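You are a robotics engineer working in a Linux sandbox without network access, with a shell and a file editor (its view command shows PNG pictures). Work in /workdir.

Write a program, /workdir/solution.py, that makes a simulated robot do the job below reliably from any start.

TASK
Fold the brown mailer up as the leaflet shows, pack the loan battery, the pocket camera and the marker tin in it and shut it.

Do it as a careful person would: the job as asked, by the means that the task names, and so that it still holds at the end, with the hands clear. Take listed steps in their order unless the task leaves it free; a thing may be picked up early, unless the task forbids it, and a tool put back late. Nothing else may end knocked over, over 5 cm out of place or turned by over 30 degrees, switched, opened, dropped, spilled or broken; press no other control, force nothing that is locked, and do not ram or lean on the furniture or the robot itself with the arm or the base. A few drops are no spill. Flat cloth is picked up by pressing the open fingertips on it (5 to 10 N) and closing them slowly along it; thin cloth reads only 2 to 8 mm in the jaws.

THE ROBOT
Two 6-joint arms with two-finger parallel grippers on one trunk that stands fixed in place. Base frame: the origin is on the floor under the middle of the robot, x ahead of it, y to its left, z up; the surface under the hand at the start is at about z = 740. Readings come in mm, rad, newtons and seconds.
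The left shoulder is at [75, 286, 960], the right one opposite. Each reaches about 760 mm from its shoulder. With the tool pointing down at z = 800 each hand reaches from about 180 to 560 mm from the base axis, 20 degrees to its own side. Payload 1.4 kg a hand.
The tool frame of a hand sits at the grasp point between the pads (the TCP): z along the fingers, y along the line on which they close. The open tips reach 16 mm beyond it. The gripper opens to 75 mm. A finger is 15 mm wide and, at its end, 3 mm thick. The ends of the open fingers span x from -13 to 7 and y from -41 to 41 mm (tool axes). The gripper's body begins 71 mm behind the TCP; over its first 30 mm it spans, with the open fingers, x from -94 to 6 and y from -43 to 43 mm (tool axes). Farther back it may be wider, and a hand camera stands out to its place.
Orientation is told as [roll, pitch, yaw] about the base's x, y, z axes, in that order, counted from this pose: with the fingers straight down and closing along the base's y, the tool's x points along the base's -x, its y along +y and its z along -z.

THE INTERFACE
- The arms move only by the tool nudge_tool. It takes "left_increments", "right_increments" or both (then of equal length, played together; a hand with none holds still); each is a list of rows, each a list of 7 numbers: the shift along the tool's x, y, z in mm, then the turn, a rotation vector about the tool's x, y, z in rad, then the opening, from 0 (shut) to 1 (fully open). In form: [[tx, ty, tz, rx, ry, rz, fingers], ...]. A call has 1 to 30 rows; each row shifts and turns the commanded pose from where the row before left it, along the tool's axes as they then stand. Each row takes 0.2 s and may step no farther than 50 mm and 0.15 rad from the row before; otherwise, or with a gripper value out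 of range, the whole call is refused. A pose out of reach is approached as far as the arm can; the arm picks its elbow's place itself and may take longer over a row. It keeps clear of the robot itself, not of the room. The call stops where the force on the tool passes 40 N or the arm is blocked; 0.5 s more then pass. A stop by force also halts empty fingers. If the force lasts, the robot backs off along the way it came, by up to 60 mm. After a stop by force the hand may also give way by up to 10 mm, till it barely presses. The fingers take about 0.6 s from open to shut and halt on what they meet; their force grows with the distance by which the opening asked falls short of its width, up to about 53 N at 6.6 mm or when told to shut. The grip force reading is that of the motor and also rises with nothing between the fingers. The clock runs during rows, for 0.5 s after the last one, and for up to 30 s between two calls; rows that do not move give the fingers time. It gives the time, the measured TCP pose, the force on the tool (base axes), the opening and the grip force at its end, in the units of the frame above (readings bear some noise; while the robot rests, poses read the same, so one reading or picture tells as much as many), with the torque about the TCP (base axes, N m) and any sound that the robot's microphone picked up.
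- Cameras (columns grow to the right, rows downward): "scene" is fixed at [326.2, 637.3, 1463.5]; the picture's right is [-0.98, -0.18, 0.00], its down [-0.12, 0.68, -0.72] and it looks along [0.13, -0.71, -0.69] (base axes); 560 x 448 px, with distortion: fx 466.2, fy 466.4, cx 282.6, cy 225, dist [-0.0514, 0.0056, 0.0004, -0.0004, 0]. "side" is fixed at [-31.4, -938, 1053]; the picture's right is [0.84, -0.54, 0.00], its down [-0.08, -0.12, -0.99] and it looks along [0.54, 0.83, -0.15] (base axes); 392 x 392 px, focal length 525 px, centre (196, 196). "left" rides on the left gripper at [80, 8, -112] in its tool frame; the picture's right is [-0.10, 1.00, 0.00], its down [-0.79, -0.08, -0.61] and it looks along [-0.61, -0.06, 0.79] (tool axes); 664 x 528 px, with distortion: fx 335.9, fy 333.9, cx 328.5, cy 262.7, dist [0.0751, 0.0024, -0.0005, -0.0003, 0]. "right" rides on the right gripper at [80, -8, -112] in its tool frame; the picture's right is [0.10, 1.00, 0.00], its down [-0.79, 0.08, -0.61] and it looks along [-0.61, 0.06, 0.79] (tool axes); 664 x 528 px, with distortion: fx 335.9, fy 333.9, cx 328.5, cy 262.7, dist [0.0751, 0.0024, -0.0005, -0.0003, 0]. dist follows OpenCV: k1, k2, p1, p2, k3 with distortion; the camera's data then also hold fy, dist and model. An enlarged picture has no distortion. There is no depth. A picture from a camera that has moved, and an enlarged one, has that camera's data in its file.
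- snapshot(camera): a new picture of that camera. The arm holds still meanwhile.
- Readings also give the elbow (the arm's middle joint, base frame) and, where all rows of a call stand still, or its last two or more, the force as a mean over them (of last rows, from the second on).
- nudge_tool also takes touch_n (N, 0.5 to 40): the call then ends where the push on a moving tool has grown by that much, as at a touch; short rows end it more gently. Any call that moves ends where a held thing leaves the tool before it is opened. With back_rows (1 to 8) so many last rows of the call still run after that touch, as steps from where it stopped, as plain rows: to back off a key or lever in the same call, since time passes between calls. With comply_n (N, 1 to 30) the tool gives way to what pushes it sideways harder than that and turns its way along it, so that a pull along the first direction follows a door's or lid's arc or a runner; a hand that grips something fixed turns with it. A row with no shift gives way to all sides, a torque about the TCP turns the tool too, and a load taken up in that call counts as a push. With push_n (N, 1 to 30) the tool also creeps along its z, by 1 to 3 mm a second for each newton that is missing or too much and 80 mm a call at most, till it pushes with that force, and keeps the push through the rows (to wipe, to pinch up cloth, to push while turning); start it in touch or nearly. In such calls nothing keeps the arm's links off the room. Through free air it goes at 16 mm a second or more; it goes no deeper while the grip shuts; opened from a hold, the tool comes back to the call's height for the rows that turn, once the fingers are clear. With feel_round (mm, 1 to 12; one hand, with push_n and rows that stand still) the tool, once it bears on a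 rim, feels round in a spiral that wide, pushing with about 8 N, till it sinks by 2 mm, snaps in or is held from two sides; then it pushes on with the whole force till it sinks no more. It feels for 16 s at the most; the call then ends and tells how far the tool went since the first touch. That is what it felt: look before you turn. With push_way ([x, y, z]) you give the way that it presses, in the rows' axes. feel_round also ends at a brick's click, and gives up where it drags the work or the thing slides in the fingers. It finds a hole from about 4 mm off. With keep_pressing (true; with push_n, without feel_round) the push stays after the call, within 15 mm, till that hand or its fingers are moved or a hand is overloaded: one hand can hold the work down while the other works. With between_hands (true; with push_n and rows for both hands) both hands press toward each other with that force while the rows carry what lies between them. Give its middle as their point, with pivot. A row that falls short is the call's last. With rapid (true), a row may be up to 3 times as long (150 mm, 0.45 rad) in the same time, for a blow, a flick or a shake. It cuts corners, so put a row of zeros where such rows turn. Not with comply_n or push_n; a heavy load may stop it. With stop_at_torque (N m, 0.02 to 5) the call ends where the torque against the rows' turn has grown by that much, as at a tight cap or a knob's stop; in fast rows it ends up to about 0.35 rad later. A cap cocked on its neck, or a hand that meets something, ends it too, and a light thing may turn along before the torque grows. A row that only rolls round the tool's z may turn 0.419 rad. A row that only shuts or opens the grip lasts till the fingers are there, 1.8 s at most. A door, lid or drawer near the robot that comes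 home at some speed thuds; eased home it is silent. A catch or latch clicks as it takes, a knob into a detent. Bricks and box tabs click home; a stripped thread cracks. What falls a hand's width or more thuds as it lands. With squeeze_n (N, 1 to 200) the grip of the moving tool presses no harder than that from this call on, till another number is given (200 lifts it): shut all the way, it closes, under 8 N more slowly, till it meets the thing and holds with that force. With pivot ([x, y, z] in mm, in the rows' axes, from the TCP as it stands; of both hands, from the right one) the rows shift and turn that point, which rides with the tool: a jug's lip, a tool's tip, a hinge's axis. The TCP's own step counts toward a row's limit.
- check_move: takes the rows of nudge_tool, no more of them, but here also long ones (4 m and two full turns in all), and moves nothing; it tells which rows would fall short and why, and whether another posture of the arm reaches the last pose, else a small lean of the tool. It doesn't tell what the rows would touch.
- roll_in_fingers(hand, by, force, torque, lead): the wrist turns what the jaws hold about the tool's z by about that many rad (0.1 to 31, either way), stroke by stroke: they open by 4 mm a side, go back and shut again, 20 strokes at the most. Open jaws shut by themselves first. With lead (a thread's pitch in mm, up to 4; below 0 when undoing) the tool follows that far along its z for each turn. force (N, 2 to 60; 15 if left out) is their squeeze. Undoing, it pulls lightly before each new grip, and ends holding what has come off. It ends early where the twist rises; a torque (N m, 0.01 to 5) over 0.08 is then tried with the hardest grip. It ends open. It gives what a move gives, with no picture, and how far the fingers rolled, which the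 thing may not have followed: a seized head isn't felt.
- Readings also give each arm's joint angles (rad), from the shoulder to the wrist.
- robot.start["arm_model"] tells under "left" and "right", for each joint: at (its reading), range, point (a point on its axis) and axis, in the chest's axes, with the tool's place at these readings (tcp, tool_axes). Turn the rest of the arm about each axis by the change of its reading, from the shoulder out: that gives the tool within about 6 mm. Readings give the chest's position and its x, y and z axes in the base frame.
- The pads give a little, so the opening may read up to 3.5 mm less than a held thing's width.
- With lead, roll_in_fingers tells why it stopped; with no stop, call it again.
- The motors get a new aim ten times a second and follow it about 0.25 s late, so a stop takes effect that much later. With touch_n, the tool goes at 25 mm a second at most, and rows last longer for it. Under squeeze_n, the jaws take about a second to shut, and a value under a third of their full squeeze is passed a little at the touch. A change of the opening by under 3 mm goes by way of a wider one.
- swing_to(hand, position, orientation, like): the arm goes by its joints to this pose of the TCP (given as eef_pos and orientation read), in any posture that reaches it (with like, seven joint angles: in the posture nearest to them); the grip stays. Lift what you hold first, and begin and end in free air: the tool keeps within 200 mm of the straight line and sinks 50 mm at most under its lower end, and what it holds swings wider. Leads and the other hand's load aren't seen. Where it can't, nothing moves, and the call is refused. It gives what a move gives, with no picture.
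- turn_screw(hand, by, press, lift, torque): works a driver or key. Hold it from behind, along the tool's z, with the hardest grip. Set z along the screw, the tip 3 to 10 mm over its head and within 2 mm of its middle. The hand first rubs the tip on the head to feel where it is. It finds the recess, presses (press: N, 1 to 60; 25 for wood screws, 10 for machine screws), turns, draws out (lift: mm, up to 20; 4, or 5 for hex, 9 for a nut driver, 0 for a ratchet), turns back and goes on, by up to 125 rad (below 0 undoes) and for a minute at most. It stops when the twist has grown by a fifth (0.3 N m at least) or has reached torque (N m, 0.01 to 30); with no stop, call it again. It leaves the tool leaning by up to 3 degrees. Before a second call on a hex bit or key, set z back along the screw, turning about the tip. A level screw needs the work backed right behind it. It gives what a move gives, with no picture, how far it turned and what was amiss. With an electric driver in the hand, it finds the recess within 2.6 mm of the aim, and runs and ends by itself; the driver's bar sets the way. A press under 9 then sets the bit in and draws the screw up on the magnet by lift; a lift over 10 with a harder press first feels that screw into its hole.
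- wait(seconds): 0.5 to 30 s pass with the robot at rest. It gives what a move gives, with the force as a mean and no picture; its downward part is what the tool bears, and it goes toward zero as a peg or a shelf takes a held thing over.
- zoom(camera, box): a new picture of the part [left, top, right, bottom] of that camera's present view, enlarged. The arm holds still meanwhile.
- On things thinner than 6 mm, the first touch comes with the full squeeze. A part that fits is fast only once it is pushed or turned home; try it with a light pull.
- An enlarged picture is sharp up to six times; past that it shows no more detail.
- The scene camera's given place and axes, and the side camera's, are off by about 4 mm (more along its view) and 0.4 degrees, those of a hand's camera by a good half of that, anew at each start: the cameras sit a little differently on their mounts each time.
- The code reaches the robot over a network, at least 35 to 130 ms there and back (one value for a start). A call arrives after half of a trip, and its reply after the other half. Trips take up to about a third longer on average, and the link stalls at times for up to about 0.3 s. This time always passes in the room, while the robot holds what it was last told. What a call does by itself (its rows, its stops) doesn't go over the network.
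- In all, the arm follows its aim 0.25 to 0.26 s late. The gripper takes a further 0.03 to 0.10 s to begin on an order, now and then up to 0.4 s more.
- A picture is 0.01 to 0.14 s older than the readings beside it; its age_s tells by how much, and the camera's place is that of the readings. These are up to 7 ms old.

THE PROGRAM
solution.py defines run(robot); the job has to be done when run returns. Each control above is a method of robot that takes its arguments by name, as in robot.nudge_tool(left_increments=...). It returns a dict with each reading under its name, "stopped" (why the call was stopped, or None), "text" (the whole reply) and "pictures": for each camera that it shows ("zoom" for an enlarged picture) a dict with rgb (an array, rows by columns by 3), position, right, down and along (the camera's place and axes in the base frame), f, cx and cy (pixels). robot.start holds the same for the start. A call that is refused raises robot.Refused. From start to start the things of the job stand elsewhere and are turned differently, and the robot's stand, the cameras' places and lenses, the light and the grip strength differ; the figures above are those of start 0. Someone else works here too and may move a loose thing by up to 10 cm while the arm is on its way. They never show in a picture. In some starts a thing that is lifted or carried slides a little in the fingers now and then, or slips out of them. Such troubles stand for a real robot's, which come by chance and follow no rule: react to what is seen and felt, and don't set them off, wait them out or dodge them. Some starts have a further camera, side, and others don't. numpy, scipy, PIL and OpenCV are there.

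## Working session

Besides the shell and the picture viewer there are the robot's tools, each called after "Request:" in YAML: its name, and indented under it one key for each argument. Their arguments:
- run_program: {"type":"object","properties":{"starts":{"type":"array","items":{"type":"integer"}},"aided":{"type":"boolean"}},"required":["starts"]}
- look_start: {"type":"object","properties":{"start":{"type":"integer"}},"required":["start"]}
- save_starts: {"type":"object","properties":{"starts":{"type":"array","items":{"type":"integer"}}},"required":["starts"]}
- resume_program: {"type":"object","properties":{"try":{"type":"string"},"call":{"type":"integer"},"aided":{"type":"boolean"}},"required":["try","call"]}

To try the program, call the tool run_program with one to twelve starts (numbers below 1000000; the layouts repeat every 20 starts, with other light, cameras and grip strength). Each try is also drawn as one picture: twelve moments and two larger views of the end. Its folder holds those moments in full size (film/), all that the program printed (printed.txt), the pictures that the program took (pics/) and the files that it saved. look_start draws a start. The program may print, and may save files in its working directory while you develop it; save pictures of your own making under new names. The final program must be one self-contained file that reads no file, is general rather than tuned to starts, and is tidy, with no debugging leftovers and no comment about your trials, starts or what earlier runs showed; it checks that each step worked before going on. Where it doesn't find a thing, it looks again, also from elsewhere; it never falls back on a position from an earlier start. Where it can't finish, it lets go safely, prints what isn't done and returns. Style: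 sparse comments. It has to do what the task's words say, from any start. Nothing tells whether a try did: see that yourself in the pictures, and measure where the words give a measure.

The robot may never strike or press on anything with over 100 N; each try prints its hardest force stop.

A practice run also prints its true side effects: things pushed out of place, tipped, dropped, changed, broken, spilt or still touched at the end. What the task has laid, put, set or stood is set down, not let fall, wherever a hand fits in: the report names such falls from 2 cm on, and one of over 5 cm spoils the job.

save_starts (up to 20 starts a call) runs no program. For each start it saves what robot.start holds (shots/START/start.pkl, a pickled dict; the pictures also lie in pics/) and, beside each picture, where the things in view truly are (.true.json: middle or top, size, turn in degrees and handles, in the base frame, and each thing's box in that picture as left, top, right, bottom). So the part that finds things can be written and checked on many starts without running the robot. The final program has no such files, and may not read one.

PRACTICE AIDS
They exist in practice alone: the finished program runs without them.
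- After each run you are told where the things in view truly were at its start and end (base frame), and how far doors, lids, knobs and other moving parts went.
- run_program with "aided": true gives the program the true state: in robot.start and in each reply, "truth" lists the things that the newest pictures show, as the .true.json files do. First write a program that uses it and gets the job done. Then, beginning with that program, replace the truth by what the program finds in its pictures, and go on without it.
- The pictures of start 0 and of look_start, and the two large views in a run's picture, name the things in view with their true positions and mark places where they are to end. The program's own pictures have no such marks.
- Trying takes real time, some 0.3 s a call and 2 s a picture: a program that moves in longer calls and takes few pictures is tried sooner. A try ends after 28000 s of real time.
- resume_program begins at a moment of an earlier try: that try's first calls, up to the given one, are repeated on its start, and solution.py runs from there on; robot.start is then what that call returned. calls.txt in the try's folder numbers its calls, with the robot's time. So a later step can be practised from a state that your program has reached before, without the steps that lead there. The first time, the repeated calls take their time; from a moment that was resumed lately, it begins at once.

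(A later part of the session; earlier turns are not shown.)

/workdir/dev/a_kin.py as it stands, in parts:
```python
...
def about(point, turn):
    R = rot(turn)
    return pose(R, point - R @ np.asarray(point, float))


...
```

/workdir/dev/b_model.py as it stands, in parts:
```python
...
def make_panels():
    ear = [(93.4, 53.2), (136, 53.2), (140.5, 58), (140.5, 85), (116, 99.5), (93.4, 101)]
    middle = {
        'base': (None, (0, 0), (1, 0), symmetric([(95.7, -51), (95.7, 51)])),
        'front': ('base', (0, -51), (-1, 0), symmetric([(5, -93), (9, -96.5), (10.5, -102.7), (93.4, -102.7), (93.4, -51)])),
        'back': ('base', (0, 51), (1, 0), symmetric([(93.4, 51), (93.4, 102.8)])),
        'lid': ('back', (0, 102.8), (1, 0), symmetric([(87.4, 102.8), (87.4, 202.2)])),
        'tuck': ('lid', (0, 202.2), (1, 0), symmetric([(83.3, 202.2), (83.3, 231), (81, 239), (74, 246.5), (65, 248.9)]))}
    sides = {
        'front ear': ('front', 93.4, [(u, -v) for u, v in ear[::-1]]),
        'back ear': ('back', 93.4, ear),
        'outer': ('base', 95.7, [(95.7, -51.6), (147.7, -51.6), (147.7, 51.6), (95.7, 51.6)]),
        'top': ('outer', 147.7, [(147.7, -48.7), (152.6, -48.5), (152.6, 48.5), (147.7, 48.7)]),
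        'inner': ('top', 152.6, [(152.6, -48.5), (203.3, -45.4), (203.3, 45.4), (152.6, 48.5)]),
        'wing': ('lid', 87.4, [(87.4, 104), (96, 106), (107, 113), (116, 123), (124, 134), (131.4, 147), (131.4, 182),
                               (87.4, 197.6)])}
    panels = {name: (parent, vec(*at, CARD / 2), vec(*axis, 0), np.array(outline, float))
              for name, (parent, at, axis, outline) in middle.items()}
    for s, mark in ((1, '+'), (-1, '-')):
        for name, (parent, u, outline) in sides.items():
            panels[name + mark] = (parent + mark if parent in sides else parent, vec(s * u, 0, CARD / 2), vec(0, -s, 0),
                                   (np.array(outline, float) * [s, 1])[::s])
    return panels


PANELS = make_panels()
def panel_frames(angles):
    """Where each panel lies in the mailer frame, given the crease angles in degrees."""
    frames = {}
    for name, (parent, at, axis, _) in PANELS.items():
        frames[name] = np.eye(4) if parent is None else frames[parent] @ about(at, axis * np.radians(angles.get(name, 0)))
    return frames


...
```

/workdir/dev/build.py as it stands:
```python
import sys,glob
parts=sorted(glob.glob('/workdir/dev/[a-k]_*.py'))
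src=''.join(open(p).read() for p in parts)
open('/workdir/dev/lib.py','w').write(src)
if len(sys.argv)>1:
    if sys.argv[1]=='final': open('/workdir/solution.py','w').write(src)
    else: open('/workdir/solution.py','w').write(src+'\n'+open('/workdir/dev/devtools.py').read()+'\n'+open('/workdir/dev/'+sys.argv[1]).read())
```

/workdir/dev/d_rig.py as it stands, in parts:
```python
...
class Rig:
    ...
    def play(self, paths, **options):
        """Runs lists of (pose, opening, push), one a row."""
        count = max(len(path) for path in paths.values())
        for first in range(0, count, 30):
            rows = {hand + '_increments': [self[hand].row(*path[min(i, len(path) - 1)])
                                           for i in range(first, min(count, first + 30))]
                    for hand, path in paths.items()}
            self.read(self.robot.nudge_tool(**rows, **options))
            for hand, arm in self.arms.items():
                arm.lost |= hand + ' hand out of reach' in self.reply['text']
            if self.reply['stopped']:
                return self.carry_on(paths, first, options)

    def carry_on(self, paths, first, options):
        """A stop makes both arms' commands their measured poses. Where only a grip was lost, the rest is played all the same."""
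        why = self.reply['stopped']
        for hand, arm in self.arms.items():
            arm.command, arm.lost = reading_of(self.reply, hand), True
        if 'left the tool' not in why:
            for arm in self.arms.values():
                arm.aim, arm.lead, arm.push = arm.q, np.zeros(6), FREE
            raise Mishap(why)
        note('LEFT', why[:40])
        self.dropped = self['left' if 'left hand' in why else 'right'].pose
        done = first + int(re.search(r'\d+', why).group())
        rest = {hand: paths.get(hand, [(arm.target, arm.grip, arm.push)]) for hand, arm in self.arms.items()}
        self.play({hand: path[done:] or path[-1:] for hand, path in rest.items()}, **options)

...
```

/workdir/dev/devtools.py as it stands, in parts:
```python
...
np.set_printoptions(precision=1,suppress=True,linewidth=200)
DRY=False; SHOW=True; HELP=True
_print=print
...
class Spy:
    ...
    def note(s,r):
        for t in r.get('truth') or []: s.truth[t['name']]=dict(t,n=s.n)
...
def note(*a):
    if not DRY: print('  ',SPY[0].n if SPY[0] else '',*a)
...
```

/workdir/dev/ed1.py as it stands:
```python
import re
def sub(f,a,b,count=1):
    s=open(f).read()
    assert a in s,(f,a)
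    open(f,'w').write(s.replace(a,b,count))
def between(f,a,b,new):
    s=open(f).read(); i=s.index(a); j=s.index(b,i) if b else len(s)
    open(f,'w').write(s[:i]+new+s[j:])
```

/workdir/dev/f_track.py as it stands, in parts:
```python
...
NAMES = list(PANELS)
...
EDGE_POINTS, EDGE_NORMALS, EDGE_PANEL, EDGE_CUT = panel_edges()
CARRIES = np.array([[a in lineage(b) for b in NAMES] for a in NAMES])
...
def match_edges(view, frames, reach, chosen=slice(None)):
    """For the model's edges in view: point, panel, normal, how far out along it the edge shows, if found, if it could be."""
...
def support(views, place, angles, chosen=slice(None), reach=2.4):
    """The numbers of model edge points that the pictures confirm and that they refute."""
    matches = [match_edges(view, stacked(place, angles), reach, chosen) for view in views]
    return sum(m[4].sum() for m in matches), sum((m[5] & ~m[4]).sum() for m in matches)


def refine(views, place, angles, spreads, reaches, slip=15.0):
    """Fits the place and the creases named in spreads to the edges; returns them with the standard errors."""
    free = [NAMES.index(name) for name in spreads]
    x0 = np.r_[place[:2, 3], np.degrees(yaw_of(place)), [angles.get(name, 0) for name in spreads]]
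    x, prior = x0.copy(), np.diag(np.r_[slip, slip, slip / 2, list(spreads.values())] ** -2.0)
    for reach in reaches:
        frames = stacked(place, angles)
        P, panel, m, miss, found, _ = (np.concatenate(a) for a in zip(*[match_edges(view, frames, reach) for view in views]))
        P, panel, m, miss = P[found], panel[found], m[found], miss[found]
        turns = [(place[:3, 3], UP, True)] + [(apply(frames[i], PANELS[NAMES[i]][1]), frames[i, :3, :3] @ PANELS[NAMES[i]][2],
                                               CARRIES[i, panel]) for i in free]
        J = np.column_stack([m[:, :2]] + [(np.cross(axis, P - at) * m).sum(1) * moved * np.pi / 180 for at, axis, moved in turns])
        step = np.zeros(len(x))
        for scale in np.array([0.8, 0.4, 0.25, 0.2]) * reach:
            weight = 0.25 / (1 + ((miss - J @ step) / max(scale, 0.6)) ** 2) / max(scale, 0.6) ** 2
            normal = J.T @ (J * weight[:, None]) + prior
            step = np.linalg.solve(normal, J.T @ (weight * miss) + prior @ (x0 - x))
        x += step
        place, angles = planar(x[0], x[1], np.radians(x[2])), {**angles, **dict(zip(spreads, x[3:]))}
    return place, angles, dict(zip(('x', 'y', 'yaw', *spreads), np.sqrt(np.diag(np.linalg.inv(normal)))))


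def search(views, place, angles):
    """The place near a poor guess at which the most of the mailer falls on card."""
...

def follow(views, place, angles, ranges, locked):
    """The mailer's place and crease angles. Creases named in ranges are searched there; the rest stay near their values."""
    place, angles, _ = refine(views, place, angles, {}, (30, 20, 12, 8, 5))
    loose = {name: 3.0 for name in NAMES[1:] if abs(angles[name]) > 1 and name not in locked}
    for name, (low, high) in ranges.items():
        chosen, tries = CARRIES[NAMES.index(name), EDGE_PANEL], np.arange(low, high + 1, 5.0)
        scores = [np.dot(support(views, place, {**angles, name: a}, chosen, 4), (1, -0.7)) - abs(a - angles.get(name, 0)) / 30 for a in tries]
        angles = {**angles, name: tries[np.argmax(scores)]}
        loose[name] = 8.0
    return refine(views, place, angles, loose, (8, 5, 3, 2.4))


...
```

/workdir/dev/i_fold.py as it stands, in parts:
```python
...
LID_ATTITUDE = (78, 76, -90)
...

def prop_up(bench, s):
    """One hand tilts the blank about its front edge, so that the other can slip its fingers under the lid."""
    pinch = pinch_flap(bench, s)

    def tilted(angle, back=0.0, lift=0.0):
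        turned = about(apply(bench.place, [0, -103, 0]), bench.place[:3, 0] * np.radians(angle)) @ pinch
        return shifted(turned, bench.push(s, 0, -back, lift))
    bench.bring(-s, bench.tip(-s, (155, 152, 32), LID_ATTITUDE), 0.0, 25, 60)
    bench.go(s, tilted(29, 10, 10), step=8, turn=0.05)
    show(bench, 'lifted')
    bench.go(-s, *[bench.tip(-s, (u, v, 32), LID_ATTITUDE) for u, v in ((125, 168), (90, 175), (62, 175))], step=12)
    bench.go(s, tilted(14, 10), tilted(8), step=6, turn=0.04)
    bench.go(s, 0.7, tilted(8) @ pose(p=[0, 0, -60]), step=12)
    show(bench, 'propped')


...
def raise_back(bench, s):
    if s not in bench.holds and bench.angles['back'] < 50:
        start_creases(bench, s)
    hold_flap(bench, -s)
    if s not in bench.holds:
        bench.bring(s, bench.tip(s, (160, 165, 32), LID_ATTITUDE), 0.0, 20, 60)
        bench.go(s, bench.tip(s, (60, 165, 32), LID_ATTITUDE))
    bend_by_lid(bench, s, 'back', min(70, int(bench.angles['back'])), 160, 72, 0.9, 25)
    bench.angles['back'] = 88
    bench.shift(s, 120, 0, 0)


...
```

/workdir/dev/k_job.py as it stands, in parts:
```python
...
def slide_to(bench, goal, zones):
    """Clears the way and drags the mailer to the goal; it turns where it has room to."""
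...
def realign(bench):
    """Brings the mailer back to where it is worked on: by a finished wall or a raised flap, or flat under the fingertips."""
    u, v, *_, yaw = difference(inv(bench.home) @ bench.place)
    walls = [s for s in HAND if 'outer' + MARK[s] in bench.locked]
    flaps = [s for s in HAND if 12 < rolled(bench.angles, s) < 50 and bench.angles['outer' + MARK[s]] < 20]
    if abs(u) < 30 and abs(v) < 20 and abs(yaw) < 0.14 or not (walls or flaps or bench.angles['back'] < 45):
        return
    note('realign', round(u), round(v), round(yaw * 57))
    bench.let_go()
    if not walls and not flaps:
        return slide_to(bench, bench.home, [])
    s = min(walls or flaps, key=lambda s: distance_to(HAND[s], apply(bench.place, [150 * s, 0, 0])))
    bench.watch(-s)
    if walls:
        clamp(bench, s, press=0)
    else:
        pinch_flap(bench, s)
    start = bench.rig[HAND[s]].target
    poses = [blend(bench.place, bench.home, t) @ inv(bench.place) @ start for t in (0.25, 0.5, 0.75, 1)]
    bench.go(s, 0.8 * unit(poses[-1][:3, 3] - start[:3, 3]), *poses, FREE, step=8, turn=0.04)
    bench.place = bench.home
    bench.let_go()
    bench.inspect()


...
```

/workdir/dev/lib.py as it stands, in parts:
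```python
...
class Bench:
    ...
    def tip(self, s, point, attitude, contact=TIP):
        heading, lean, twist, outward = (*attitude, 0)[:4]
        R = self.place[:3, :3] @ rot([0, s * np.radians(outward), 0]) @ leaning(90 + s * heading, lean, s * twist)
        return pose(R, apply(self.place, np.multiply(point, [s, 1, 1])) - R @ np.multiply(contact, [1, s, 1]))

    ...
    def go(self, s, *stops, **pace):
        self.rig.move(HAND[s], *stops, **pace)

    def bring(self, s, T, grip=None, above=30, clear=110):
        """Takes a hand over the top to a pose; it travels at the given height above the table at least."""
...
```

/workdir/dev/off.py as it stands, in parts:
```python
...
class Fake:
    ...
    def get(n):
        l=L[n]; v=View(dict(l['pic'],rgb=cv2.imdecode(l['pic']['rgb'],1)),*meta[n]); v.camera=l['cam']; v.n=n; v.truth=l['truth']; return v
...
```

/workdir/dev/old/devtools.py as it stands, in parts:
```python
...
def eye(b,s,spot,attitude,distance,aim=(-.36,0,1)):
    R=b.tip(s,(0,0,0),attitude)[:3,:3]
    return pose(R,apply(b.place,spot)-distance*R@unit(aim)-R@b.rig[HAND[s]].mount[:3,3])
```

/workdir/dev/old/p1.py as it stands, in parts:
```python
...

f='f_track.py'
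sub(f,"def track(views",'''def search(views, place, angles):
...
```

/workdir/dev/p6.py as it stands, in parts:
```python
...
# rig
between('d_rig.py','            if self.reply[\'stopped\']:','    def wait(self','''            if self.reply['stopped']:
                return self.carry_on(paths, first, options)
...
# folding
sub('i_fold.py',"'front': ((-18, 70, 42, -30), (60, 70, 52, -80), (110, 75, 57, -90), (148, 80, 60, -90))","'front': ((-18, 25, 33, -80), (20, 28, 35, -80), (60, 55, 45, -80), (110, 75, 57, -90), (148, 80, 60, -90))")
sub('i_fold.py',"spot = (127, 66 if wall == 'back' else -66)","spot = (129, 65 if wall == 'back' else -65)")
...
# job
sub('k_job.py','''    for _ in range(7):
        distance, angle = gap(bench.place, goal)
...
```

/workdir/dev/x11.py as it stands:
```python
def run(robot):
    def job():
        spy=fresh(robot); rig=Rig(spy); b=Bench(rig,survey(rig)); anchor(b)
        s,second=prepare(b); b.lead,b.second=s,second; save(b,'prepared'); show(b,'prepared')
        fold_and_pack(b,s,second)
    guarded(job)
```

```bash
cd /workdir/dev; python3 - <<'E'
from ed1 import sub, between
sub('d_rig.py',"return self.carry_on(paths, first, options)","return self.carry_on(paths, first)")
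sub('d_rig.py',"def carry_on(self, paths, first, options):","def carry_on(self, paths, first):")
sub('d_rig.py',"for hand, path in rest.items()}, **options)","for hand, path in rest.items()})")
E
python3 build.py; python3 tr.py 59 > /tmp/tr0.txt; tail -1 /tmp/tr0.txt
python3 - <<'E'
from ed1 import sub, between
between('f_track.py','def follow(',None,'''def merit(views, place, angles, chosen=slice(None), reach=2.4):
    return np.dot(support(views, place, angles, chosen, reach), (1, -0.7))


def scan(views, place, angles, name, low, high):
    """The angle of a crease that fits the pictures best, and by how much it beats the present one."""
    chosen = CARRIES[NAMES.index(name), EDGE_PANEL] if 'outer' not in name or high > 40 else EDGE_PANEL == NAMES.index(name)
    tries = np.r_[angles[name], np.arange(low, high + 1, 5.0)]
    scores = [merit(views, place, {**angles, name: a}, chosen, 4) - abs(a - angles[name]) / 30 for a in tries]
    return tries[np.argmax(scores)], max(scores) - scores[0]


def follow(views, place, angles, ranges, locked):
    """The mailer's place and crease angles. Creases named in ranges are searched there; the rest stay near their values."""
    place, angles, _ = refine(views, place, angles, {}, (30, 20, 12, 8, 5))
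    loose = {name: 3.0 for name in NAMES[1:] if abs(angles[name]) > 1 and name not in locked}
    for name, limits in ranges.items():
        angles, loose[name] = {**angles, name: scan(views, place, angles, name, *limits)[0]}, 8.0
    place, angles, _ = refine(views, place, angles, loose, (8, 5, 3, 2.4))
    doubted = {}
    for name in [name for name in NAMES[1:] if name not in locked and 'inner' not in name]:
        confirmed, refuted = support(views, place, angles, CARRIES[NAMES.index(name), EDGE_PANEL], 3)
        if refuted > 3 + 0.4 * confirmed:
            angle, gain = scan(views, place, angles, name, -20, 150)
            if gain > 7 + abs(angle - angles[name]) / 8:
                angles, doubted[name] = {**angles, name: angle}, 8.0
    return refine(views, place, angles, {**loose, **doubted}, (8, 5, 3, 2.4) if doubted else (2.4,))


def track(views, place, angles, ranges, locked):
    """Follows the mailer from where it was; looks for it farther off if the pictures do not bear that out."""
    fit = follow(views, place, angles, ranges, locked)
    confirmed, refuted = support(views, *fit[:2])
    note('support', confirmed, refuted)
    if confirmed < 30 + 1.5 * refuted:
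        other = follow(views, search(views, place, angles), angles, ranges, locked)
        note('searched', *support(views, *other[:2]))
        if merit(views, *other[:2]) > confirmed - 0.7 * refuted + 10:
            return other
    return fit
''')
E
python3 build.py; python3 tr.py 59 > /tmp/tr1.txt; cut -c1-170 /tmp/tr1.txt
```

```text
296 cases 67 bad 63 s
059s0 174 2 tilt 0 err -3,-1,1 o-:+5(=0) t-:-11(=11) ['F', 'B', 'w-', 't+'] sup (np.int64(110), np.int64(58)) true (np.int64(32), np.int64(81)) moved 33
059s0 190 3 tilt 36 err 2,59,9 o+:-10(=10) t+:+18(=26) [] sup (np.int64(26), np.int64(280)) true (np.int64(5), np.int64(291)) moved 15
059s0 223 2 tilt 0 err -4,1,2 F:-5(=33) B:+4(=140) be+:+16(=-16) o+:+9(=-0) w+:+35(=-22) w-:-8(=13) ['B', 'w-'] sup (np.int64(161), np.int64(83)) true (np.int64(142), np.
059s0 239 3 tilt 0 err 0,-2,-0 w+:-13(=-10) [] sup (np.int64(223), np.int64(85)) true (np.int64(151), np.int64(105)) moved 2
059s0 252 2 tilt 0 err 1,-3,1 B:-5(=81) lid:+5(=1) be+:-10(=-6) o+:+10(=-0) ['F'] sup (np.int64(193), np.int64(109)) true (np.int64(106), np.int64(121)) moved 3
059s0 394 3 tilt 0 err -0,-2,-0 o+:-6(=5) t+:+16(=22) w+:-6(=0) [] sup (np.int64(373), np.int64(120)) true (np.int64(278), np.int64(182)) moved 2
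059s0 441 2 tilt 0 err -4,-2,0 t-:-15(=10) ['o+', 't+'] sup (np.int64(183), np.int64(48)) true (np.int64(61), np.int64(155)) moved 4
059s0 468 2 tilt 0 err 0,-2,-0 t-:-8(=179) ['o-', 't-'] sup (np.int64(160), np.int64(55)) true (np.int64(106), np.int64(100)) moved 1
059s1 178 3 tilt 0 err -1,-0,0 o+:-14(=7) t+:+36(=10) [] sup (np.int64(265), np.int64(81)) true (np.int64(246), np.int64(91)) moved 14
059s2 186 3 tilt 0 err 1,0,0 o+:-13(=13) t+:+30(=28) [] sup (np.int64(228), np.int64(80)) true (np.int64(179), np.int64(118)) moved 7
059s2 450 2 tilt 0 err 1,-0,-1 t-:-41(=179) ['o-', 't-'] sup (np.int64(222), np.int64(25)) true (np.int64(215), np.int64(30)) moved 2
059s3 168 2 tilt 0 err -0,1,-1 o+:+8(=0) t+:-18(=18) o-:-11(=11) ['F', 'B', 'w+', 't-'] sup (np.int64(120), np.int64(29)) true (np.int64(85), np.int64(53)) moved 36
059s3 184 3 tilt 36 err -87,54,0 t-:+31(=27) [] sup (np.int64(31), np.int64(205)) true (np.int64(6), np.int64(270)) moved 29
059s3 217 2 tilt 0 err 0,0,-1 lid:-5(=6) be-:+24(=-24) o-:+11(=-0) w-:+49(=-34) ['B', 'w+'] sup (np.int64(244), np.int64(54)) true (np.int64(243), np.int64(31)) moved 29
059s3 251 3 tilt 0 err 0,-1,-1 w-:+8(=-14) [] sup (np.int64(220), np.int64(70)) true (np.int64(154), np.int64(105)) moved 1
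059s3 264 2 tilt 0 err -0,-16,-4 F:+35(=47) B:-9(=80) o-:+13(=-0) ['F'] sup (np.int64(82), np.int64(217)) true (np.int64(135), np.int64(59)) moved 21
059s3 293 2 tilt 0 err 1,-0,-1 F:+9(=55) be-:+5(=-11) ['F'] sup (np.int64(198), np.int64(72)) true (np.int64(97), np.int64(81)) moved 22
059s3 429 3 tilt 0 err -1,0,-1 t-:+11(=28) [] sup (np.int64(326), np.int64(112)) true (np.int64(267), np.int64(165)) moved 4
059s3 476 2 tilt 0 err -0,-0,-0 w-:-18(=0) ['B'] sup (np.int64(253), np.int64(30)) true (np.int64(253), np.int64(22)) moved 1
059s3 492 3 tilt 0 err -1,-1,-0 t-:-19(=48) [] sup (np.int64(478), np.int64(68)) true (np.int64(450), np.int64(94)) moved 6
059s5 217 3 tilt 28 err -18,2,-1 F:+63(=30) o-:+11(=1) [] sup (np.int64(167), np.int64(271)) true (np.int64(32), np.int64(288)) moved 45
059s6 202 2 tilt 0 err -0,1,-1 o+:+8(=0) t+:-15(=15) ['F', 'B', 'w+', 't-'] sup (np.int64(172), np.int64(42)) true (np.int64(106), np.int64(94)) moved 42
059s6 218 3 tilt 0 err -1,1,-1 o-:-9(=9) t-:+15(=28) [] sup (np.int64(240), np.int64(86)) true (np.int64(253), np.int64(76)) moved 8
059s6 251 2 tilt 0 err 16,44,15 B:+38(=56) o-:+9(=0) t-:+10(=18) w-:+8(=-8) ['B', 'w+'] sup (np.int64(12), np.int64(136)) true (np.int64(122), np.int64(48)) moved 49
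059s6 282 2 tilt 0 err -0,-1,-0 o-:+8(=-0) ['B', 'w+'] sup (np.int64(140), np.int64(22)) true (np.int64(146), np.int64(38)) moved 1
059s6 553 3 tilt 0 err -1,-1,-0 o-:-8(=8) [] sup (np.int64(379), np.int64(96)) true (np.int64(345), np.int64(101)) moved 26
059s6 581 3 tilt 0 err 0,-0,-1 o-:-5(=14) t-:+8(=20) [] sup (np.int64(468), np.int64(55)) true (np.int64(418), np.int64(94)) moved 3
059s6 652 2 tilt 0 err 3,-6,-1 F:+9(=70) B:-5(=66) ['o-', 't-'] sup (np.int64(129), np.int64(73)) true (np.int64(125), np.int64(127)) moved 12
059s6 673 3 tilt 0 err -0,-0,-1 be-:+5(=94) t-:-17(=53) ['o-', 't-'] sup (np.int64(286), np.int64(100)) true (np.int64(282), np.int64(102)) moved 25
059s7 208 2 tilt 0 err -1,1,-1 B:+4(=86) lid:-8(=8) tuck:+10(=-0) w-:+4(=12) ['B', 'w-'] sup (np.int64(188), np.int64(68)) true (np.int64(107), np.int64(49)) moved 11
059s7 233 3 tilt 3 err -4,0,-1 lid:+12(=-2) t+:+18(=10) w+:+12(=-1) fe-:+4(=-3) be-:-74(=74) ['w-'] sup (np.int64(271), np.int64(125)) true (np.int64(230), np.int64(166))
059s7 251 3 tilt 5 err -2,1,1 o+:+16(=0) w+:+7(=-1) fe-:+47(=-16) ['F', 'fe-'] sup (np.int64(241), np.int64(184)) true (np.int64(164), np.int64(275)) moved 1
059s7 267 3 tilt 5 err -4,1,-1 F:+5(=102) o+:+17(=0) t+:-4(=16) w-:-8(=0) [] sup (np.int64(234), np.int64(215)) true (np.int64(166), np.int64(259)) moved 24
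059s7 285 3 tilt 5 err -2,1,-0 o+:+15(=0) w+:+7(=-1) fe-:+51(=-19) ['F', 'fe-'] sup (np.int64(241), np.int64(198)) true (np.int64(176), np.int64(249)) moved 0
059s7 301 3 tilt 5 err -2,2,-0 o+:+13(=0) t+:+7(=16) w+:+6(=-1) [] sup (np.int64(242), np.int64(181)) true (np.int64(139), np.int64(283)) moved 24
059s7 320 3 tilt 5 err -1,1,0 o+:+16(=0) w+:+8(=-1) fe-:+41(=-19) ['F', 'fe-'] sup (np.int64(240), np.int64(209)) true (np.int64(183), np.int64(249)) moved 3
059s8 154 2 tilt 0 err -3,1,-1 o-:+6(=0) t-:-12(=12) ['F', 'B', 'w-', 't+'] sup (np.int64(157), np.int64(35)) true (np.int64(144), np.int64(53)) moved 42
059s8 170 3 tilt 32 err -21,-0,-0 F:+46(=32) o+:-15(=10) t+:+6(=29) [] sup (np.int64(31), np.int64(241)) true (np.int64(12), np.int64(332)) moved 10
059s8 203 2 tilt 0 err -1,0,-1 o+:+10(=-0) w+:+6(=-6) ['B', 'w-'] sup (np.int64(134), np.int64(38)) true (np.int64(106), np.int64(59)) moved 38
059s8 232 2 tilt 0 err -0,-22,-1 F:+41(=46) B:-11(=65) t+:+4(=28) ['F'] sup (np.int64(121), np.int64(153)) true (np.int64(142), np.int64(65)) moved 21
059s8 271 2 tilt 0 err -2,0,-1 fe-:+19(=-1) ['w-'] sup (np.int64(226), np.int64(32)) true (np.int64(187), np.int64(74)) moved 7
059s8 428 3 tilt 0 err -2,-0,-1 o+:-6(=5) t+:+16(=27) w+:-5(=5) [] sup (np.int64(467), np.int64(57)) true (np.int64(406), np.int64(120)) moved 2
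059s10 154 2 tilt 0 err -1,-0,-1 o-:+5(=0) t-:-10(=10) ['F', 'B', 'w-', 't+'] sup (np.int64(169), np.int64(13)) true (np.int64(120), np.int64(58)) moved 38
059s10 170 3 tilt 0 err -0,0,-1 t+:+12(=23) [] sup (np.int64(274), np.int64(56)) true (np.int64(215), np.int64(121)) moved 6
059s10 203 2 tilt 0 err -17,30,-10 B:+15(=52) o+:+16(=0) t+:+7(=16) w+:+6(=-6) w-:+19(=11) ['B', 'w-'] sup (np.int64(35), np.int64(123)) true (np.int64(75), np.int64(74))
059s10 234 2 tilt 0 err -1,-1,-1 B:+5(=89) lid:-6(=6) o+:+11(=-0) ['B', 'w-'] sup (np.int64(135), np.int64(47)) true (np.int64(156), np.int64(44)) moved 0
059s10 409 3 tilt 0 err -1,1,-0 o+:-8(=8) ['F'] sup (np.int64(325), np.int64(76)) true (np.int64(309), np.int64(102)) moved 17
059s10 430 2 tilt 0 err 0,-0,-0 w+:-11(=7) ['B'] sup (np.int64(234), np.int64(59)) true (np.int64(234), np.int64(64)) moved 2
059s10 512 3 tilt 0 err -1,0,-0 t-:-25(=179) ['o-', 't-'] sup (np.int64(416), np.int64(66)) true (np.int64(398), np.int64(85)) moved 3
059s13 200 2 tilt 0 err -0,-0,0 o+:+5(=0) t+:-12(=12) ['F', 'B', 'w+', 't-'] sup (np.int64(184), np.int64(35)) true (np.int64(188), np.int64(53)) moved 37
059s13 215 3 tilt 0 err 0,-1,-0 o-:-14(=15) t-:+19(=25) ['B', 'w+'] sup (np.int64(261), np.int64(66)) true (np.int64(247), np.int64(84)) moved 18
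059s13 228 3 tilt 0 err 0,-1,0 o-:-4(=8) t-:+8(=11) [] sup (np.int64(281), np.int64(58)) true (np.int64(214), np.int64(132)) moved 11
059s13 353 2 tilt 0 err -1,42,58 B:+15(=39) w+:+11(=17) o-:+12(=-0) t-:+14(=7) ['B', 'w+'] sup (np.int64(14), np.int64(133)) true (np.int64(122), np.int64(33)) moved 98
059s13 367 3 tilt 8 err 1,-0,0 F:+10(=35) o+:+8(=0) t+:-5(=16) o-:-9(=9) t-:+10(=3) [] sup (np.int64(244), np.int64(155)) true (np.int64(56), np.int64(253)) moved 21
059s13 378 3 tilt 10 err -0,-0,-0 F:+10(=35) t-:+5(=3) [] sup (np.int64(214), np.int64(176)) true (np.int64(48), np.int64(300)) moved 7
059s13 422 2 tilt 0 err 1,0,-0 B:+5(=88) lid:-6(=5) o-:-7(=-0) t-:+11(=4) ['B', 'w+'] sup (np.int64(287), np.int64(44)) true (np.int64(312), np.int64(15)) moved 10
059s19 166 2 tilt 0 err 6,0,-0 B:+66(=0) lid:+37(=-0) o-:-9(=9) ['F', 'B', 'w+', 't-'] sup (np.int64(59), np.int64(92)) true (np.int64(178), np.int64(11)) moved 31
296 cases 57 bad 146 s
```

```bash
cd /workdir/dev; cat > p7.py <<'E'
from ed1 import sub, between
sub('b_model.py',"'base': (None, (0, 0), (1, 0),","'base': (None, (0, 51), (-1, 0),")
sub('b_model.py',"""    frames = {}
    for name, (parent, at, axis, _) in PANELS.items():
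        frames[name] = np.eye(4) if parent is None else frames[parent] @ about(at, axis * np.radians(angles.get(name, 0)))""",
"""    frames = {}
    for name, (parent, at, axis, _) in PANELS.items():
        frames[name] = frames.get(parent, np.eye(4)) @ about(at, axis * np.radians(angles.get(name, 0)))""")
sub('f_track.py',"def refine(views, place, angles, spreads, reaches, slip=15.0):","def refine(views, place, angles, spreads, reaches, chosen=slice(None), slip=15.0):")
sub('f_track.py',"match_edges(view, frames, reach) for view in views]))","match_edges(view, frames, reach, chosen) for view in views]))")
sub('f_track.py',"def follow(views, place, angles, ranges, locked):","def follow(views, place, angles, ranges, locked, wary=False):")
sub('f_track.py',"    place, angles, _ = refine(views, place, angles, {}, (30, 20, 12, 8, 5))\n",
"""    sure = ~CARRIES[[NAMES.index(name) for name in ranges if wary]].any(0)[EDGE_PANEL]
    place, angles, _ = refine(views, place, angles, {}, (30, 20, 12, 8, 5), sure)
""")
between('f_track.py','def track(',None,'''def track(views, place, angles, ranges, locked):
    """Follows the mailer from where it was. If the pictures do not bear that out, it may have moved far or tipped onto its lid."""
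    def guesses():
        yield place, angles, False
        yield place, angles, True
        for guess in [angles, {**angles, **{name: np.mean(limits) for name, limits in ranges.items()}}][:1 + bool(ranges)]:
            if 10 < guess['back'] < 55:
                yield place, {**guess, 'base': guess['back']}, False
            yield search(views, place, guess), guess, True
    fits = []
    for start, guess, wary in guesses():
        fit = follow(views, start, guess, ranges, locked, wary)
        confirmed, refuted = support(views, *fit[:2])
        note('support', confirmed, refuted)
        fits.append((confirmed - 0.7 * refuted - 6 * len(fits), fit))
        if confirmed > 30 + 1.8 * refuted:
            break
    place, angles, errors = max(fits, key=lambda fit: fit[0])[1]
    return place, {name: angles[name] for name in NAMES[1:]}, errors
''')
sub('i_fold.py','''    bench.go(-s, *[bench.tip(-s, (u, v, 32), LID_ATTITUDE) for u, v in ((125, 168), (90, 175), (62, 175))], step=12)
''','''    slip_under_lid(bench, -s)
''')
sub('i_fold.py','''    bench.bring(-s, bench.tip(-s, (155, 152, 32), LID_ATTITUDE), 0.0, 25, 60)
''','''    beside_lid(bench, -s)
''')
sub('i_fold.py','def prop_up(','''def beside_lid(bench, s):
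    bench.bring(s, bench.tip(s, (155, 152, 32), LID_ATTITUDE), 0.0, 25, 60)


def slip_under_lid(bench, s):
    bench.go(s, *[bench.tip(s, (u, v, 32), LID_ATTITUDE) for u, v in ((125, 168), (90, 175), (62, 175))], step=12)


def prop_up(''')
sub('i_fold.py',"bench.angles['back'] < 50:\n        start_creases","bench.angles['back'] < 30:\n        start_creases")
sub('i_fold.py','''        bench.bring(s, bench.tip(s, (160, 165, 32), LID_ATTITUDE), 0.0, 20, 60)
        bench.go(s, bench.tip(s, (60, 165, 32), LID_ATTITUDE))
''','''        beside_lid(bench, s)
        slip_under_lid(bench, s)
''')
sub('k_job.py',"or not (walls or flaps or bench.angles['back'] < 45):","or 12 < bench.angles['back'] < 55:")
sub('k_job.py',"        return slide_to(bench, bench.home, [])","        return slide_to(bench, bench.home, []) if bench.angles['back'] < 55 else None")
sub('devtools.py',"HELP=True","HELP=False")
E
python3 p7.py; python3 build.py; python3 tr.py 59 > /tmp/tr1.txt; grep -v "059s7" /tmp/tr1.txt | sed 's/np.int64//g' | grep -E "err -?[0-9]{2}|err -?[0-9]+,-?[0-9]{2}|F:|B:[+-][0-9]{2}|cases" | cut -c1-170; S=1 python3 dry.py 440 3 -90 -4 | cut -c1-150; python3 build.py x11.py
```

```text
059s0 190 3 tilt 36 err -0,-12,0 o+:-10(=10) t+:+18(=26) t-:-9(=11) [] sup ((3), (297)) true ((5), (291)) moved 15
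059s0 223 2 tilt 0 err -4,1,2 F:-5(=33) B:+4(=140) be+:+16(=-16) o+:+9(=-0) w+:+35(=-22) w-:-8(=13) ['B', 'w-'] sup ((161), (83)) true ((142), (91)) moved 28
059s3 184 3 tilt 36 err -3,-14,-0 t-:+31(=27) [] sup ((1), (294)) true ((6), (270)) moved 29
059s3 264 2 tilt 0 err -0,-16,-4 F:+35(=47) B:-9(=80) o-:+13(=-0) ['F'] sup ((82), (217)) true ((135), (59)) moved 21
059s3 293 2 tilt 0 err 1,-0,-1 F:+9(=55) be-:+5(=-11) ['F'] sup ((198), (72)) true ((97), (81)) moved 22
059s5 217 3 tilt 28 err -0,-4,-0 F:-8(=30) [] sup ((14), (300)) true ((32), (288)) moved 45
059s6 652 2 tilt 0 err 3,-6,-1 F:+9(=70) B:-5(=66) ['o-', 't-'] sup ((129), (73)) true ((125), (127)) moved 12
059s8 232 2 tilt 0 err -0,-22,-1 F:+41(=46) B:-11(=65) t+:+4(=28) ['F'] sup ((121), (153)) true ((142), (65)) moved 21
059s10 203 2 tilt 0 err -17,30,-10 B:+15(=52) o+:+16(=0) t+:+7(=16) w+:+6(=-6) w-:+19(=11) ['B', 'w-'] sup ((35), (123)) true ((75), (74)) moved 53
059s13 353 2 tilt 0 err -3,42,57 B:+15(=39) w+:+15(=17) o-:+12(=-0) t-:+14(=7) ['B', 'w+'] sup ((16), (132)) true ((122), (33)) moved 98
059s13 367 3 tilt 8 err 1,-0,0 F:+10(=35) o+:+8(=0) t+:-5(=16) o-:-9(=9) t-:+10(=3) [] sup ((244), (155)) true ((56), (253)) moved 21
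059s19 323 2 tilt 0 err 0,-17,1 F:+27(=51) B:-5(=84) ['F'] sup ((133), (54)) true ((79), (64)) moved 22
296 cases 57 bad 224 s
213 calls 636.6 s
```

Request:
run_program:
  starts: [0,1,3,4,8,9,10,11,14,15,17,19]
  aided: true

```text
start 0: the program ran to its end; ended at 492 s after 214 calls; force stops 0; side effects: kit box right side is still touched; picture: runs/060_start0/film.png
truly, at the start (base frame, mm): brown mailer middle [390.0, -20.0, 741.0], turned -114.0 degrees; loan battery middle [453.0, 262.0, 753.0], turned 76.0 degrees; brown mailer inside top [393.0, -22.0, 742.0], turned -114.0 degrees; pocket camera middle [675.0, -287.0, 754.0], turned 141.0 degrees; marker tin middle [509.0, -238.0, 752.0], turned -87.0 degrees; marker block middle [359.0, -595.0, 752.0], turned 6.0 degrees; marker block middle [359.0, -495.0, 752.0], turned 82.0 degrees; marker block middle [359.0, -695.0, 752.0], turned -6.0 degrees; brown mailer front wall middle [319.0, 11.0, 741.0], turned to 0.0 degrees (shut 90.0, open 0.0); brown mailer left front ear middle [367.0, 116.0, 741.0], turned to -0.0 degrees (shut 90.0, open 0.0); marker block middle [414.0, -395.0, 752.0], turned 96.0 degrees; brown mailer right front ear middle [274.0, -96.0, 741.0], turned to -0.0 degrees (shut 90.0, open 0.0); brown mailer left outer wall middle [439.0, 92.0, 741.0], turned to -0.0 degrees (shut 90.0, open 0.0); brown mailer left wall top middle [450.0, 118.0, 741.0], turned to -0.0 degrees (shut 90.0, open 0.0); brown mailer right outer wall middle [341.0, -132.0, 741.0], turned to -0.0 degrees (shut 90.0, open 0.0); marker block middle [494.0, -395.0, 752.0], turned -174.0 degrees
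truly, at the end (base frame, mm): brown mailer middle [417.0, 14.0, 741.0], turned -98.0 degrees; loan battery middle [458.0, 311.0, 753.0], turned 2.0 degrees; brown mailer inside top [421.0, 13.0, 742.0], turned -98.0 degrees; pocket camera middle [675.0, -287.0, 754.0], turned 141.0 degrees; marker tin middle [507.0, -263.0, 752.0], turned -84.0 degrees; brown mailer right wall top middle [397.0, -135.0, 742.0], turned to 23.0 degrees (shut 90.0, open 0.0); brown mailer right outer wall middle [400.0, -107.0, 741.0], turned to -0.1 degrees (shut 90.0, open 0.0); brown mailer right inner wall middle [393.0, -160.0, 754.0], turned to 3.1 degrees (shut 90.0, open 0.0); brown mailer right back ear middle [454.0, -108.0, 765.0], turned to -0.9 degrees (shut 90.0, open 0.0); brown mailer right front ear middle [337.0, -92.0, 761.0], turned to 1.2 degrees (shut 90.0, open 0.0); brown mailer right lid wing middle [455.0, -99.0, 844.0], turned to 0.2 degrees (shut 90.0, open 0.0); brown mailer back wall middle [469.0, 7.0, 767.0], turned to 85.8 degrees (shut 90.0, open 0.0); brown mailer front wall middle [351.0, 23.0, 762.0], turned to 53.7 degrees (shut 90.0, open 0.0); brown mailer left lid wing middle [478.0, 112.0, 844.0], turned to 16.3 degrees (shut 90.0, open 0.0); brown mailer lid middle [470.0, 7.0, 843.0], turned to 5.9 degrees (shut 90.0, open 0.0); brown mailer left front ear middle [367.0, 137.0, 761.0], turned to 0.1 degrees (shut 90.0, open 0.0)
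truly, parts that move: brown mailer front wall turns from 90 (shut) to 0 (open) degrees: 0 at the start, 0 to 85.5 on the way, 53.7 at the end; brown mailer left front ear turns from 90 (shut) to 0 (open) degrees: -0 at the start, -0 to 0.2 on the way, 0.1 at the end; brown mailer right front ear turns from 90 (shut) to 0 (open) degrees: -0 at the start, -0 to 2.7 on the way, 1.2 at the end; brown mailer left outer wall turns from 90 (shut) to 0 (open) degrees: -0 at the start, -0 to 0.6 on the way, -0 at the end; brown mailer left wall top turns from 90 (shut) to 0 (open) degrees: -0 at the start, -0.1 to -0 on the way, 0 at the end; brown mailer right outer wall turns from 90 (shut) to 0 (open) degrees: -0 at the start, -0.2 to 7 on the way, -0.1 at the end; brown mailer right inner wall turns from 90 (shut) to 0 (open) degrees: 0 at the start, 0 to 15.5 on the way, 3.1 at the end; brown mailer right wall top turns from 90 (shut) to 0 (open) degrees: -0 at the start, -0.1 to 52.2 on the way, 23 at the end
FAILED could not raise the front wall ensure<fold_front_and_ears<fold_and_pack<job<guarded
END t 491.7 calls 214 cpu 43

start 1: the program ran to its end; ended at 494 s after 261 calls; force stops 0; side effects: none; picture: runs/060_start1/film.png
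truly, at the start (base frame, mm): brown mailer middle [422.0, -41.0, 741.0], turned -99.0 degrees; loan battery middle [448.0, 295.0, 753.0], turned 28.0 degrees; brown mailer inside top [426.0, -42.0, 742.0], turned -99.0 degrees; pocket camera middle [475.0, -259.0, 754.0], turned 62.0 degrees; marker tin middle [634.0, -215.0, 752.0], turned 43.0 degrees; brown mailer right front ear middle [330.0, -144.0, 741.0], turned to -0.0 degrees (shut 90.0, open 0.0); brown mailer right inner wall middle [395.0, -217.0, 741.0], turned to 0.0 degrees (shut 90.0, open 0.0); brown mailer right wall top middle [399.0, -189.0, 741.0], turned to -0.0 degrees (shut 90.0, open 0.0); brown mailer right outer wall middle [403.0, -162.0, 741.0], turned to -0.0 degrees (shut 90.0, open 0.0); brown mailer left front ear middle [365.0, 85.0, 741.0], turned to -0.0 degrees (shut 90.0, open 0.0); brown mailer right back ear middle [479.0, -166.0, 741.0], turned to 0.0 degrees (shut 90.0, open 0.0); brown mailer front wall middle [346.0, -29.0, 741.0], turned to 0.0 degrees (shut 90.0, open 0.0); brown mailer left outer wall middle [440.0, 80.0, 741.0], turned to -0.0 degrees (shut 90.0, open 0.0); brown mailer left wall top middle [445.0, 108.0, 741.0], turned to -0.0 degrees (shut 90.0, open 0.0); brown mailer left inner wall middle [449.0, 135.0, 741.0], turned to 0.0 degrees (shut 90.0, open 0.0); brown mailer back wall middle [498.0, -53.0, 741.0], turned to -0.0 degrees (shut 90.0, open 0.0)
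truly, at the end (base frame, mm): brown mailer middle [391.0, 107.0, 741.0], turned -83.0 degrees; loan battery middle [441.0, 325.0, 753.0], turned -20.0 degrees; brown mailer inside top [395.0, 107.0, 742.0], turned -83.0 degrees; pocket camera middle [551.0, -256.0, 754.0], turned 95.0 degrees; marker tin middle [634.0, -215.0, 752.0], turned 43.0 degrees; brown mailer left lid wing middle [463.0, 223.0, 839.0], turned to 11.9 degrees (shut 90.0, open 0.0); brown mailer left front ear middle [325.0, 215.0, 765.0], turned to -1.1 degrees (shut 90.0, open 0.0); brown mailer right front ear middle [353.0, -14.0, 765.0], turned to -1.1 degrees (shut 90.0, open 0.0); brown mailer front wall middle [340.0, 101.0, 767.0], turned to 87.2 degrees (shut 90.0, open 0.0); brown mailer tuck flap middle [503.0, 120.0, 905.0], turned to 0.0 degrees (shut 90.0, open 0.0); brown mailer lid middle [478.0, 117.0, 836.0], turned to 2.8 degrees (shut 90.0, open 0.0); brown mailer right lid wing middle [492.0, 12.0, 838.0], turned to 0.0 degrees (shut 90.0, open 0.0); brown mailer left outer wall middle [377.0, 228.0, 741.0], turned to 0.2 degrees (shut 90.0, open 0.0); brown mailer right inner wall middle [413.0, -69.0, 745.0], turned to -1.6 degrees (shut 90.0, open 0.0); brown mailer left back ear middle [439.0, 229.0, 763.0], turned to -3.7 degrees (shut 90.0, open 0.0); brown mailer right wall top middle [409.0, -42.0, 741.0], turned to 9.9 degrees (shut 90.0, open 0.0)
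truly, parts that move: brown mailer right front ear turns from 90 (shut) to 0 (open) degrees: -0 at the start, -11.1 to 3.4 on the way, -1.1 at the end; brown mailer right inner wall turns from 90 (shut) to 0 (open) degrees: 0 at the start, -4.4 to 14.9 on the way, -1.6 at the end; brown mailer right wall top turns from 90 (shut) to 0 (open) degrees: -0 at the start, -0.1 to 43.6 on the way, 9.9 at the end; brown mailer right outer wall turns from 90 (shut) to 0 (open) degrees: -0 at the start, -0.6 to 9.8 on the way, -0.1 at the end; brown mailer left front ear turns from 90 (shut) to 0 (open) degrees: -0 at the start, -11.1 to 1.2 on the way, -1.1 at the end; brown mailer right back ear turns from 90 (shut) to 0 (open) degrees: 0 at the start, -15.8 to 1.3 on the way, -3.7 at the end; brown mailer front wall turns from 90 (shut) to 0 (open) degrees: 0 at the start, 0 to 146.3 on the way, 87.2 at the end; brown mailer left outer wall turns from 90 (shut) to 0 (open) degrees: -0 at the start, -0.5 to 0.6 on the way, 0.2 at the end
FAILED could not fold the left front ear ensure<fold_front_and_ears<fold_and_pack<job<guarded
END t 493.1 calls 261 cpu 14

start 3: the program ran to its end; ended at 628 s after 317 calls; force stops 0; side effects: none; picture: runs/060_start3/film.png
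truly, at the start (base frame, mm): brown mailer middle [335.0, -80.0, 741.0], turned -114.0 degrees; loan battery middle [407.0, 199.0, 753.0], turned -57.0 degrees; brown mailer inside top [339.0, -81.0, 742.0], turned -114.0 degrees; pocket camera middle [372.0, -340.0, 754.0], turned -53.0 degrees; marker tin middle [532.0, -304.0, 752.0], turned -113.0 degrees; brown mailer left front ear middle [313.0, 57.0, 741.0], turned to -0.0 degrees (shut 90.0, open 0.0); brown mailer front wall middle [265.0, -48.0, 741.0], turned to 0.0 degrees (shut 90.0, open 0.0); brown mailer left outer wall middle [385.0, 32.0, 741.0], turned to -0.0 degrees (shut 90.0, open 0.0); brown mailer left wall top middle [396.0, 58.0, 741.0], turned to -0.0 degrees (shut 90.0, open 0.0); brown mailer left inner wall middle [408.0, 83.0, 741.0], turned to -0.0 degrees (shut 90.0, open 0.0); brown mailer right inner wall middle [263.0, -242.0, 741.0], turned to -0.0 degrees (shut 90.0, open 0.0); brown mailer right back ear middle [357.0, -216.0, 741.0], turned to 0.0 degrees (shut 90.0, open 0.0); brown mailer right wall top middle [274.0, -217.0, 741.0], turned to -0.0 degrees (shut 90.0, open 0.0); brown mailer right outer wall middle [285.0, -191.0, 741.0], turned to -0.0 degrees (shut 90.0, open 0.0); brown mailer right lid wing middle [433.0, -240.0, 741.0], turned to 0.0 degrees (shut 90.0, open 0.0); brown mailer left back ear middle [451.0, -5.0, 741.0], turned to 0.0 degrees (shut 90.0, open 0.0)
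truly, at the end (base frame, mm): brown mailer middle [423.0, -129.0, 741.0], turned -89.0 degrees; loan battery middle [246.0, 206.0, 753.0], turned -87.0 degrees; brown mailer inside top [427.0, -129.0, 742.0], turned -89.0 degrees; pocket camera middle [484.0, -334.0, 754.0], turned -95.0 degrees; marker tin middle [618.0, -306.0, 752.0], turned -113.0 degrees; brown mailer tuck flap middle [521.0, -128.0, 909.0], turned to 0.0 degrees (shut 90.0, open 0.0); brown mailer front wall middle [370.0, -130.0, 767.0], turned to 86.1 degrees (shut 90.0, open 0.0); brown mailer right front ear middle [371.0, -245.0, 765.0], turned to -1.0 degrees (shut 90.0, open 0.0); brown mailer right lid wing middle [502.0, -234.0, 841.0], turned to 11.6 degrees (shut 90.0, open 0.0); brown mailer lid middle [504.0, -128.0, 838.0], turned to 7.0 degrees (shut 90.0, open 0.0); brown mailer left front ear middle [368.0, -14.0, 765.0], turned to -1.0 degrees (shut 90.0, open 0.0); brown mailer left lid wing middle [502.0, -21.0, 840.0], turned to 0.0 degrees (shut 90.0, open 0.0); brown mailer left inner wall middle [420.0, 48.0, 747.0], turned to 2.9 degrees (shut 90.0, open 0.0); brown mailer left wall top middle [421.0, 21.0, 741.0], turned to 8.4 degrees (shut 90.0, open 0.0); brown mailer left outer wall middle [421.0, -7.0, 741.0], turned to -0.0 degrees (shut 90.0, open 0.0); brown mailer right outer wall middle [425.0, -251.0, 741.0], turned to 0.0 degrees (shut 90.0, open 0.0)
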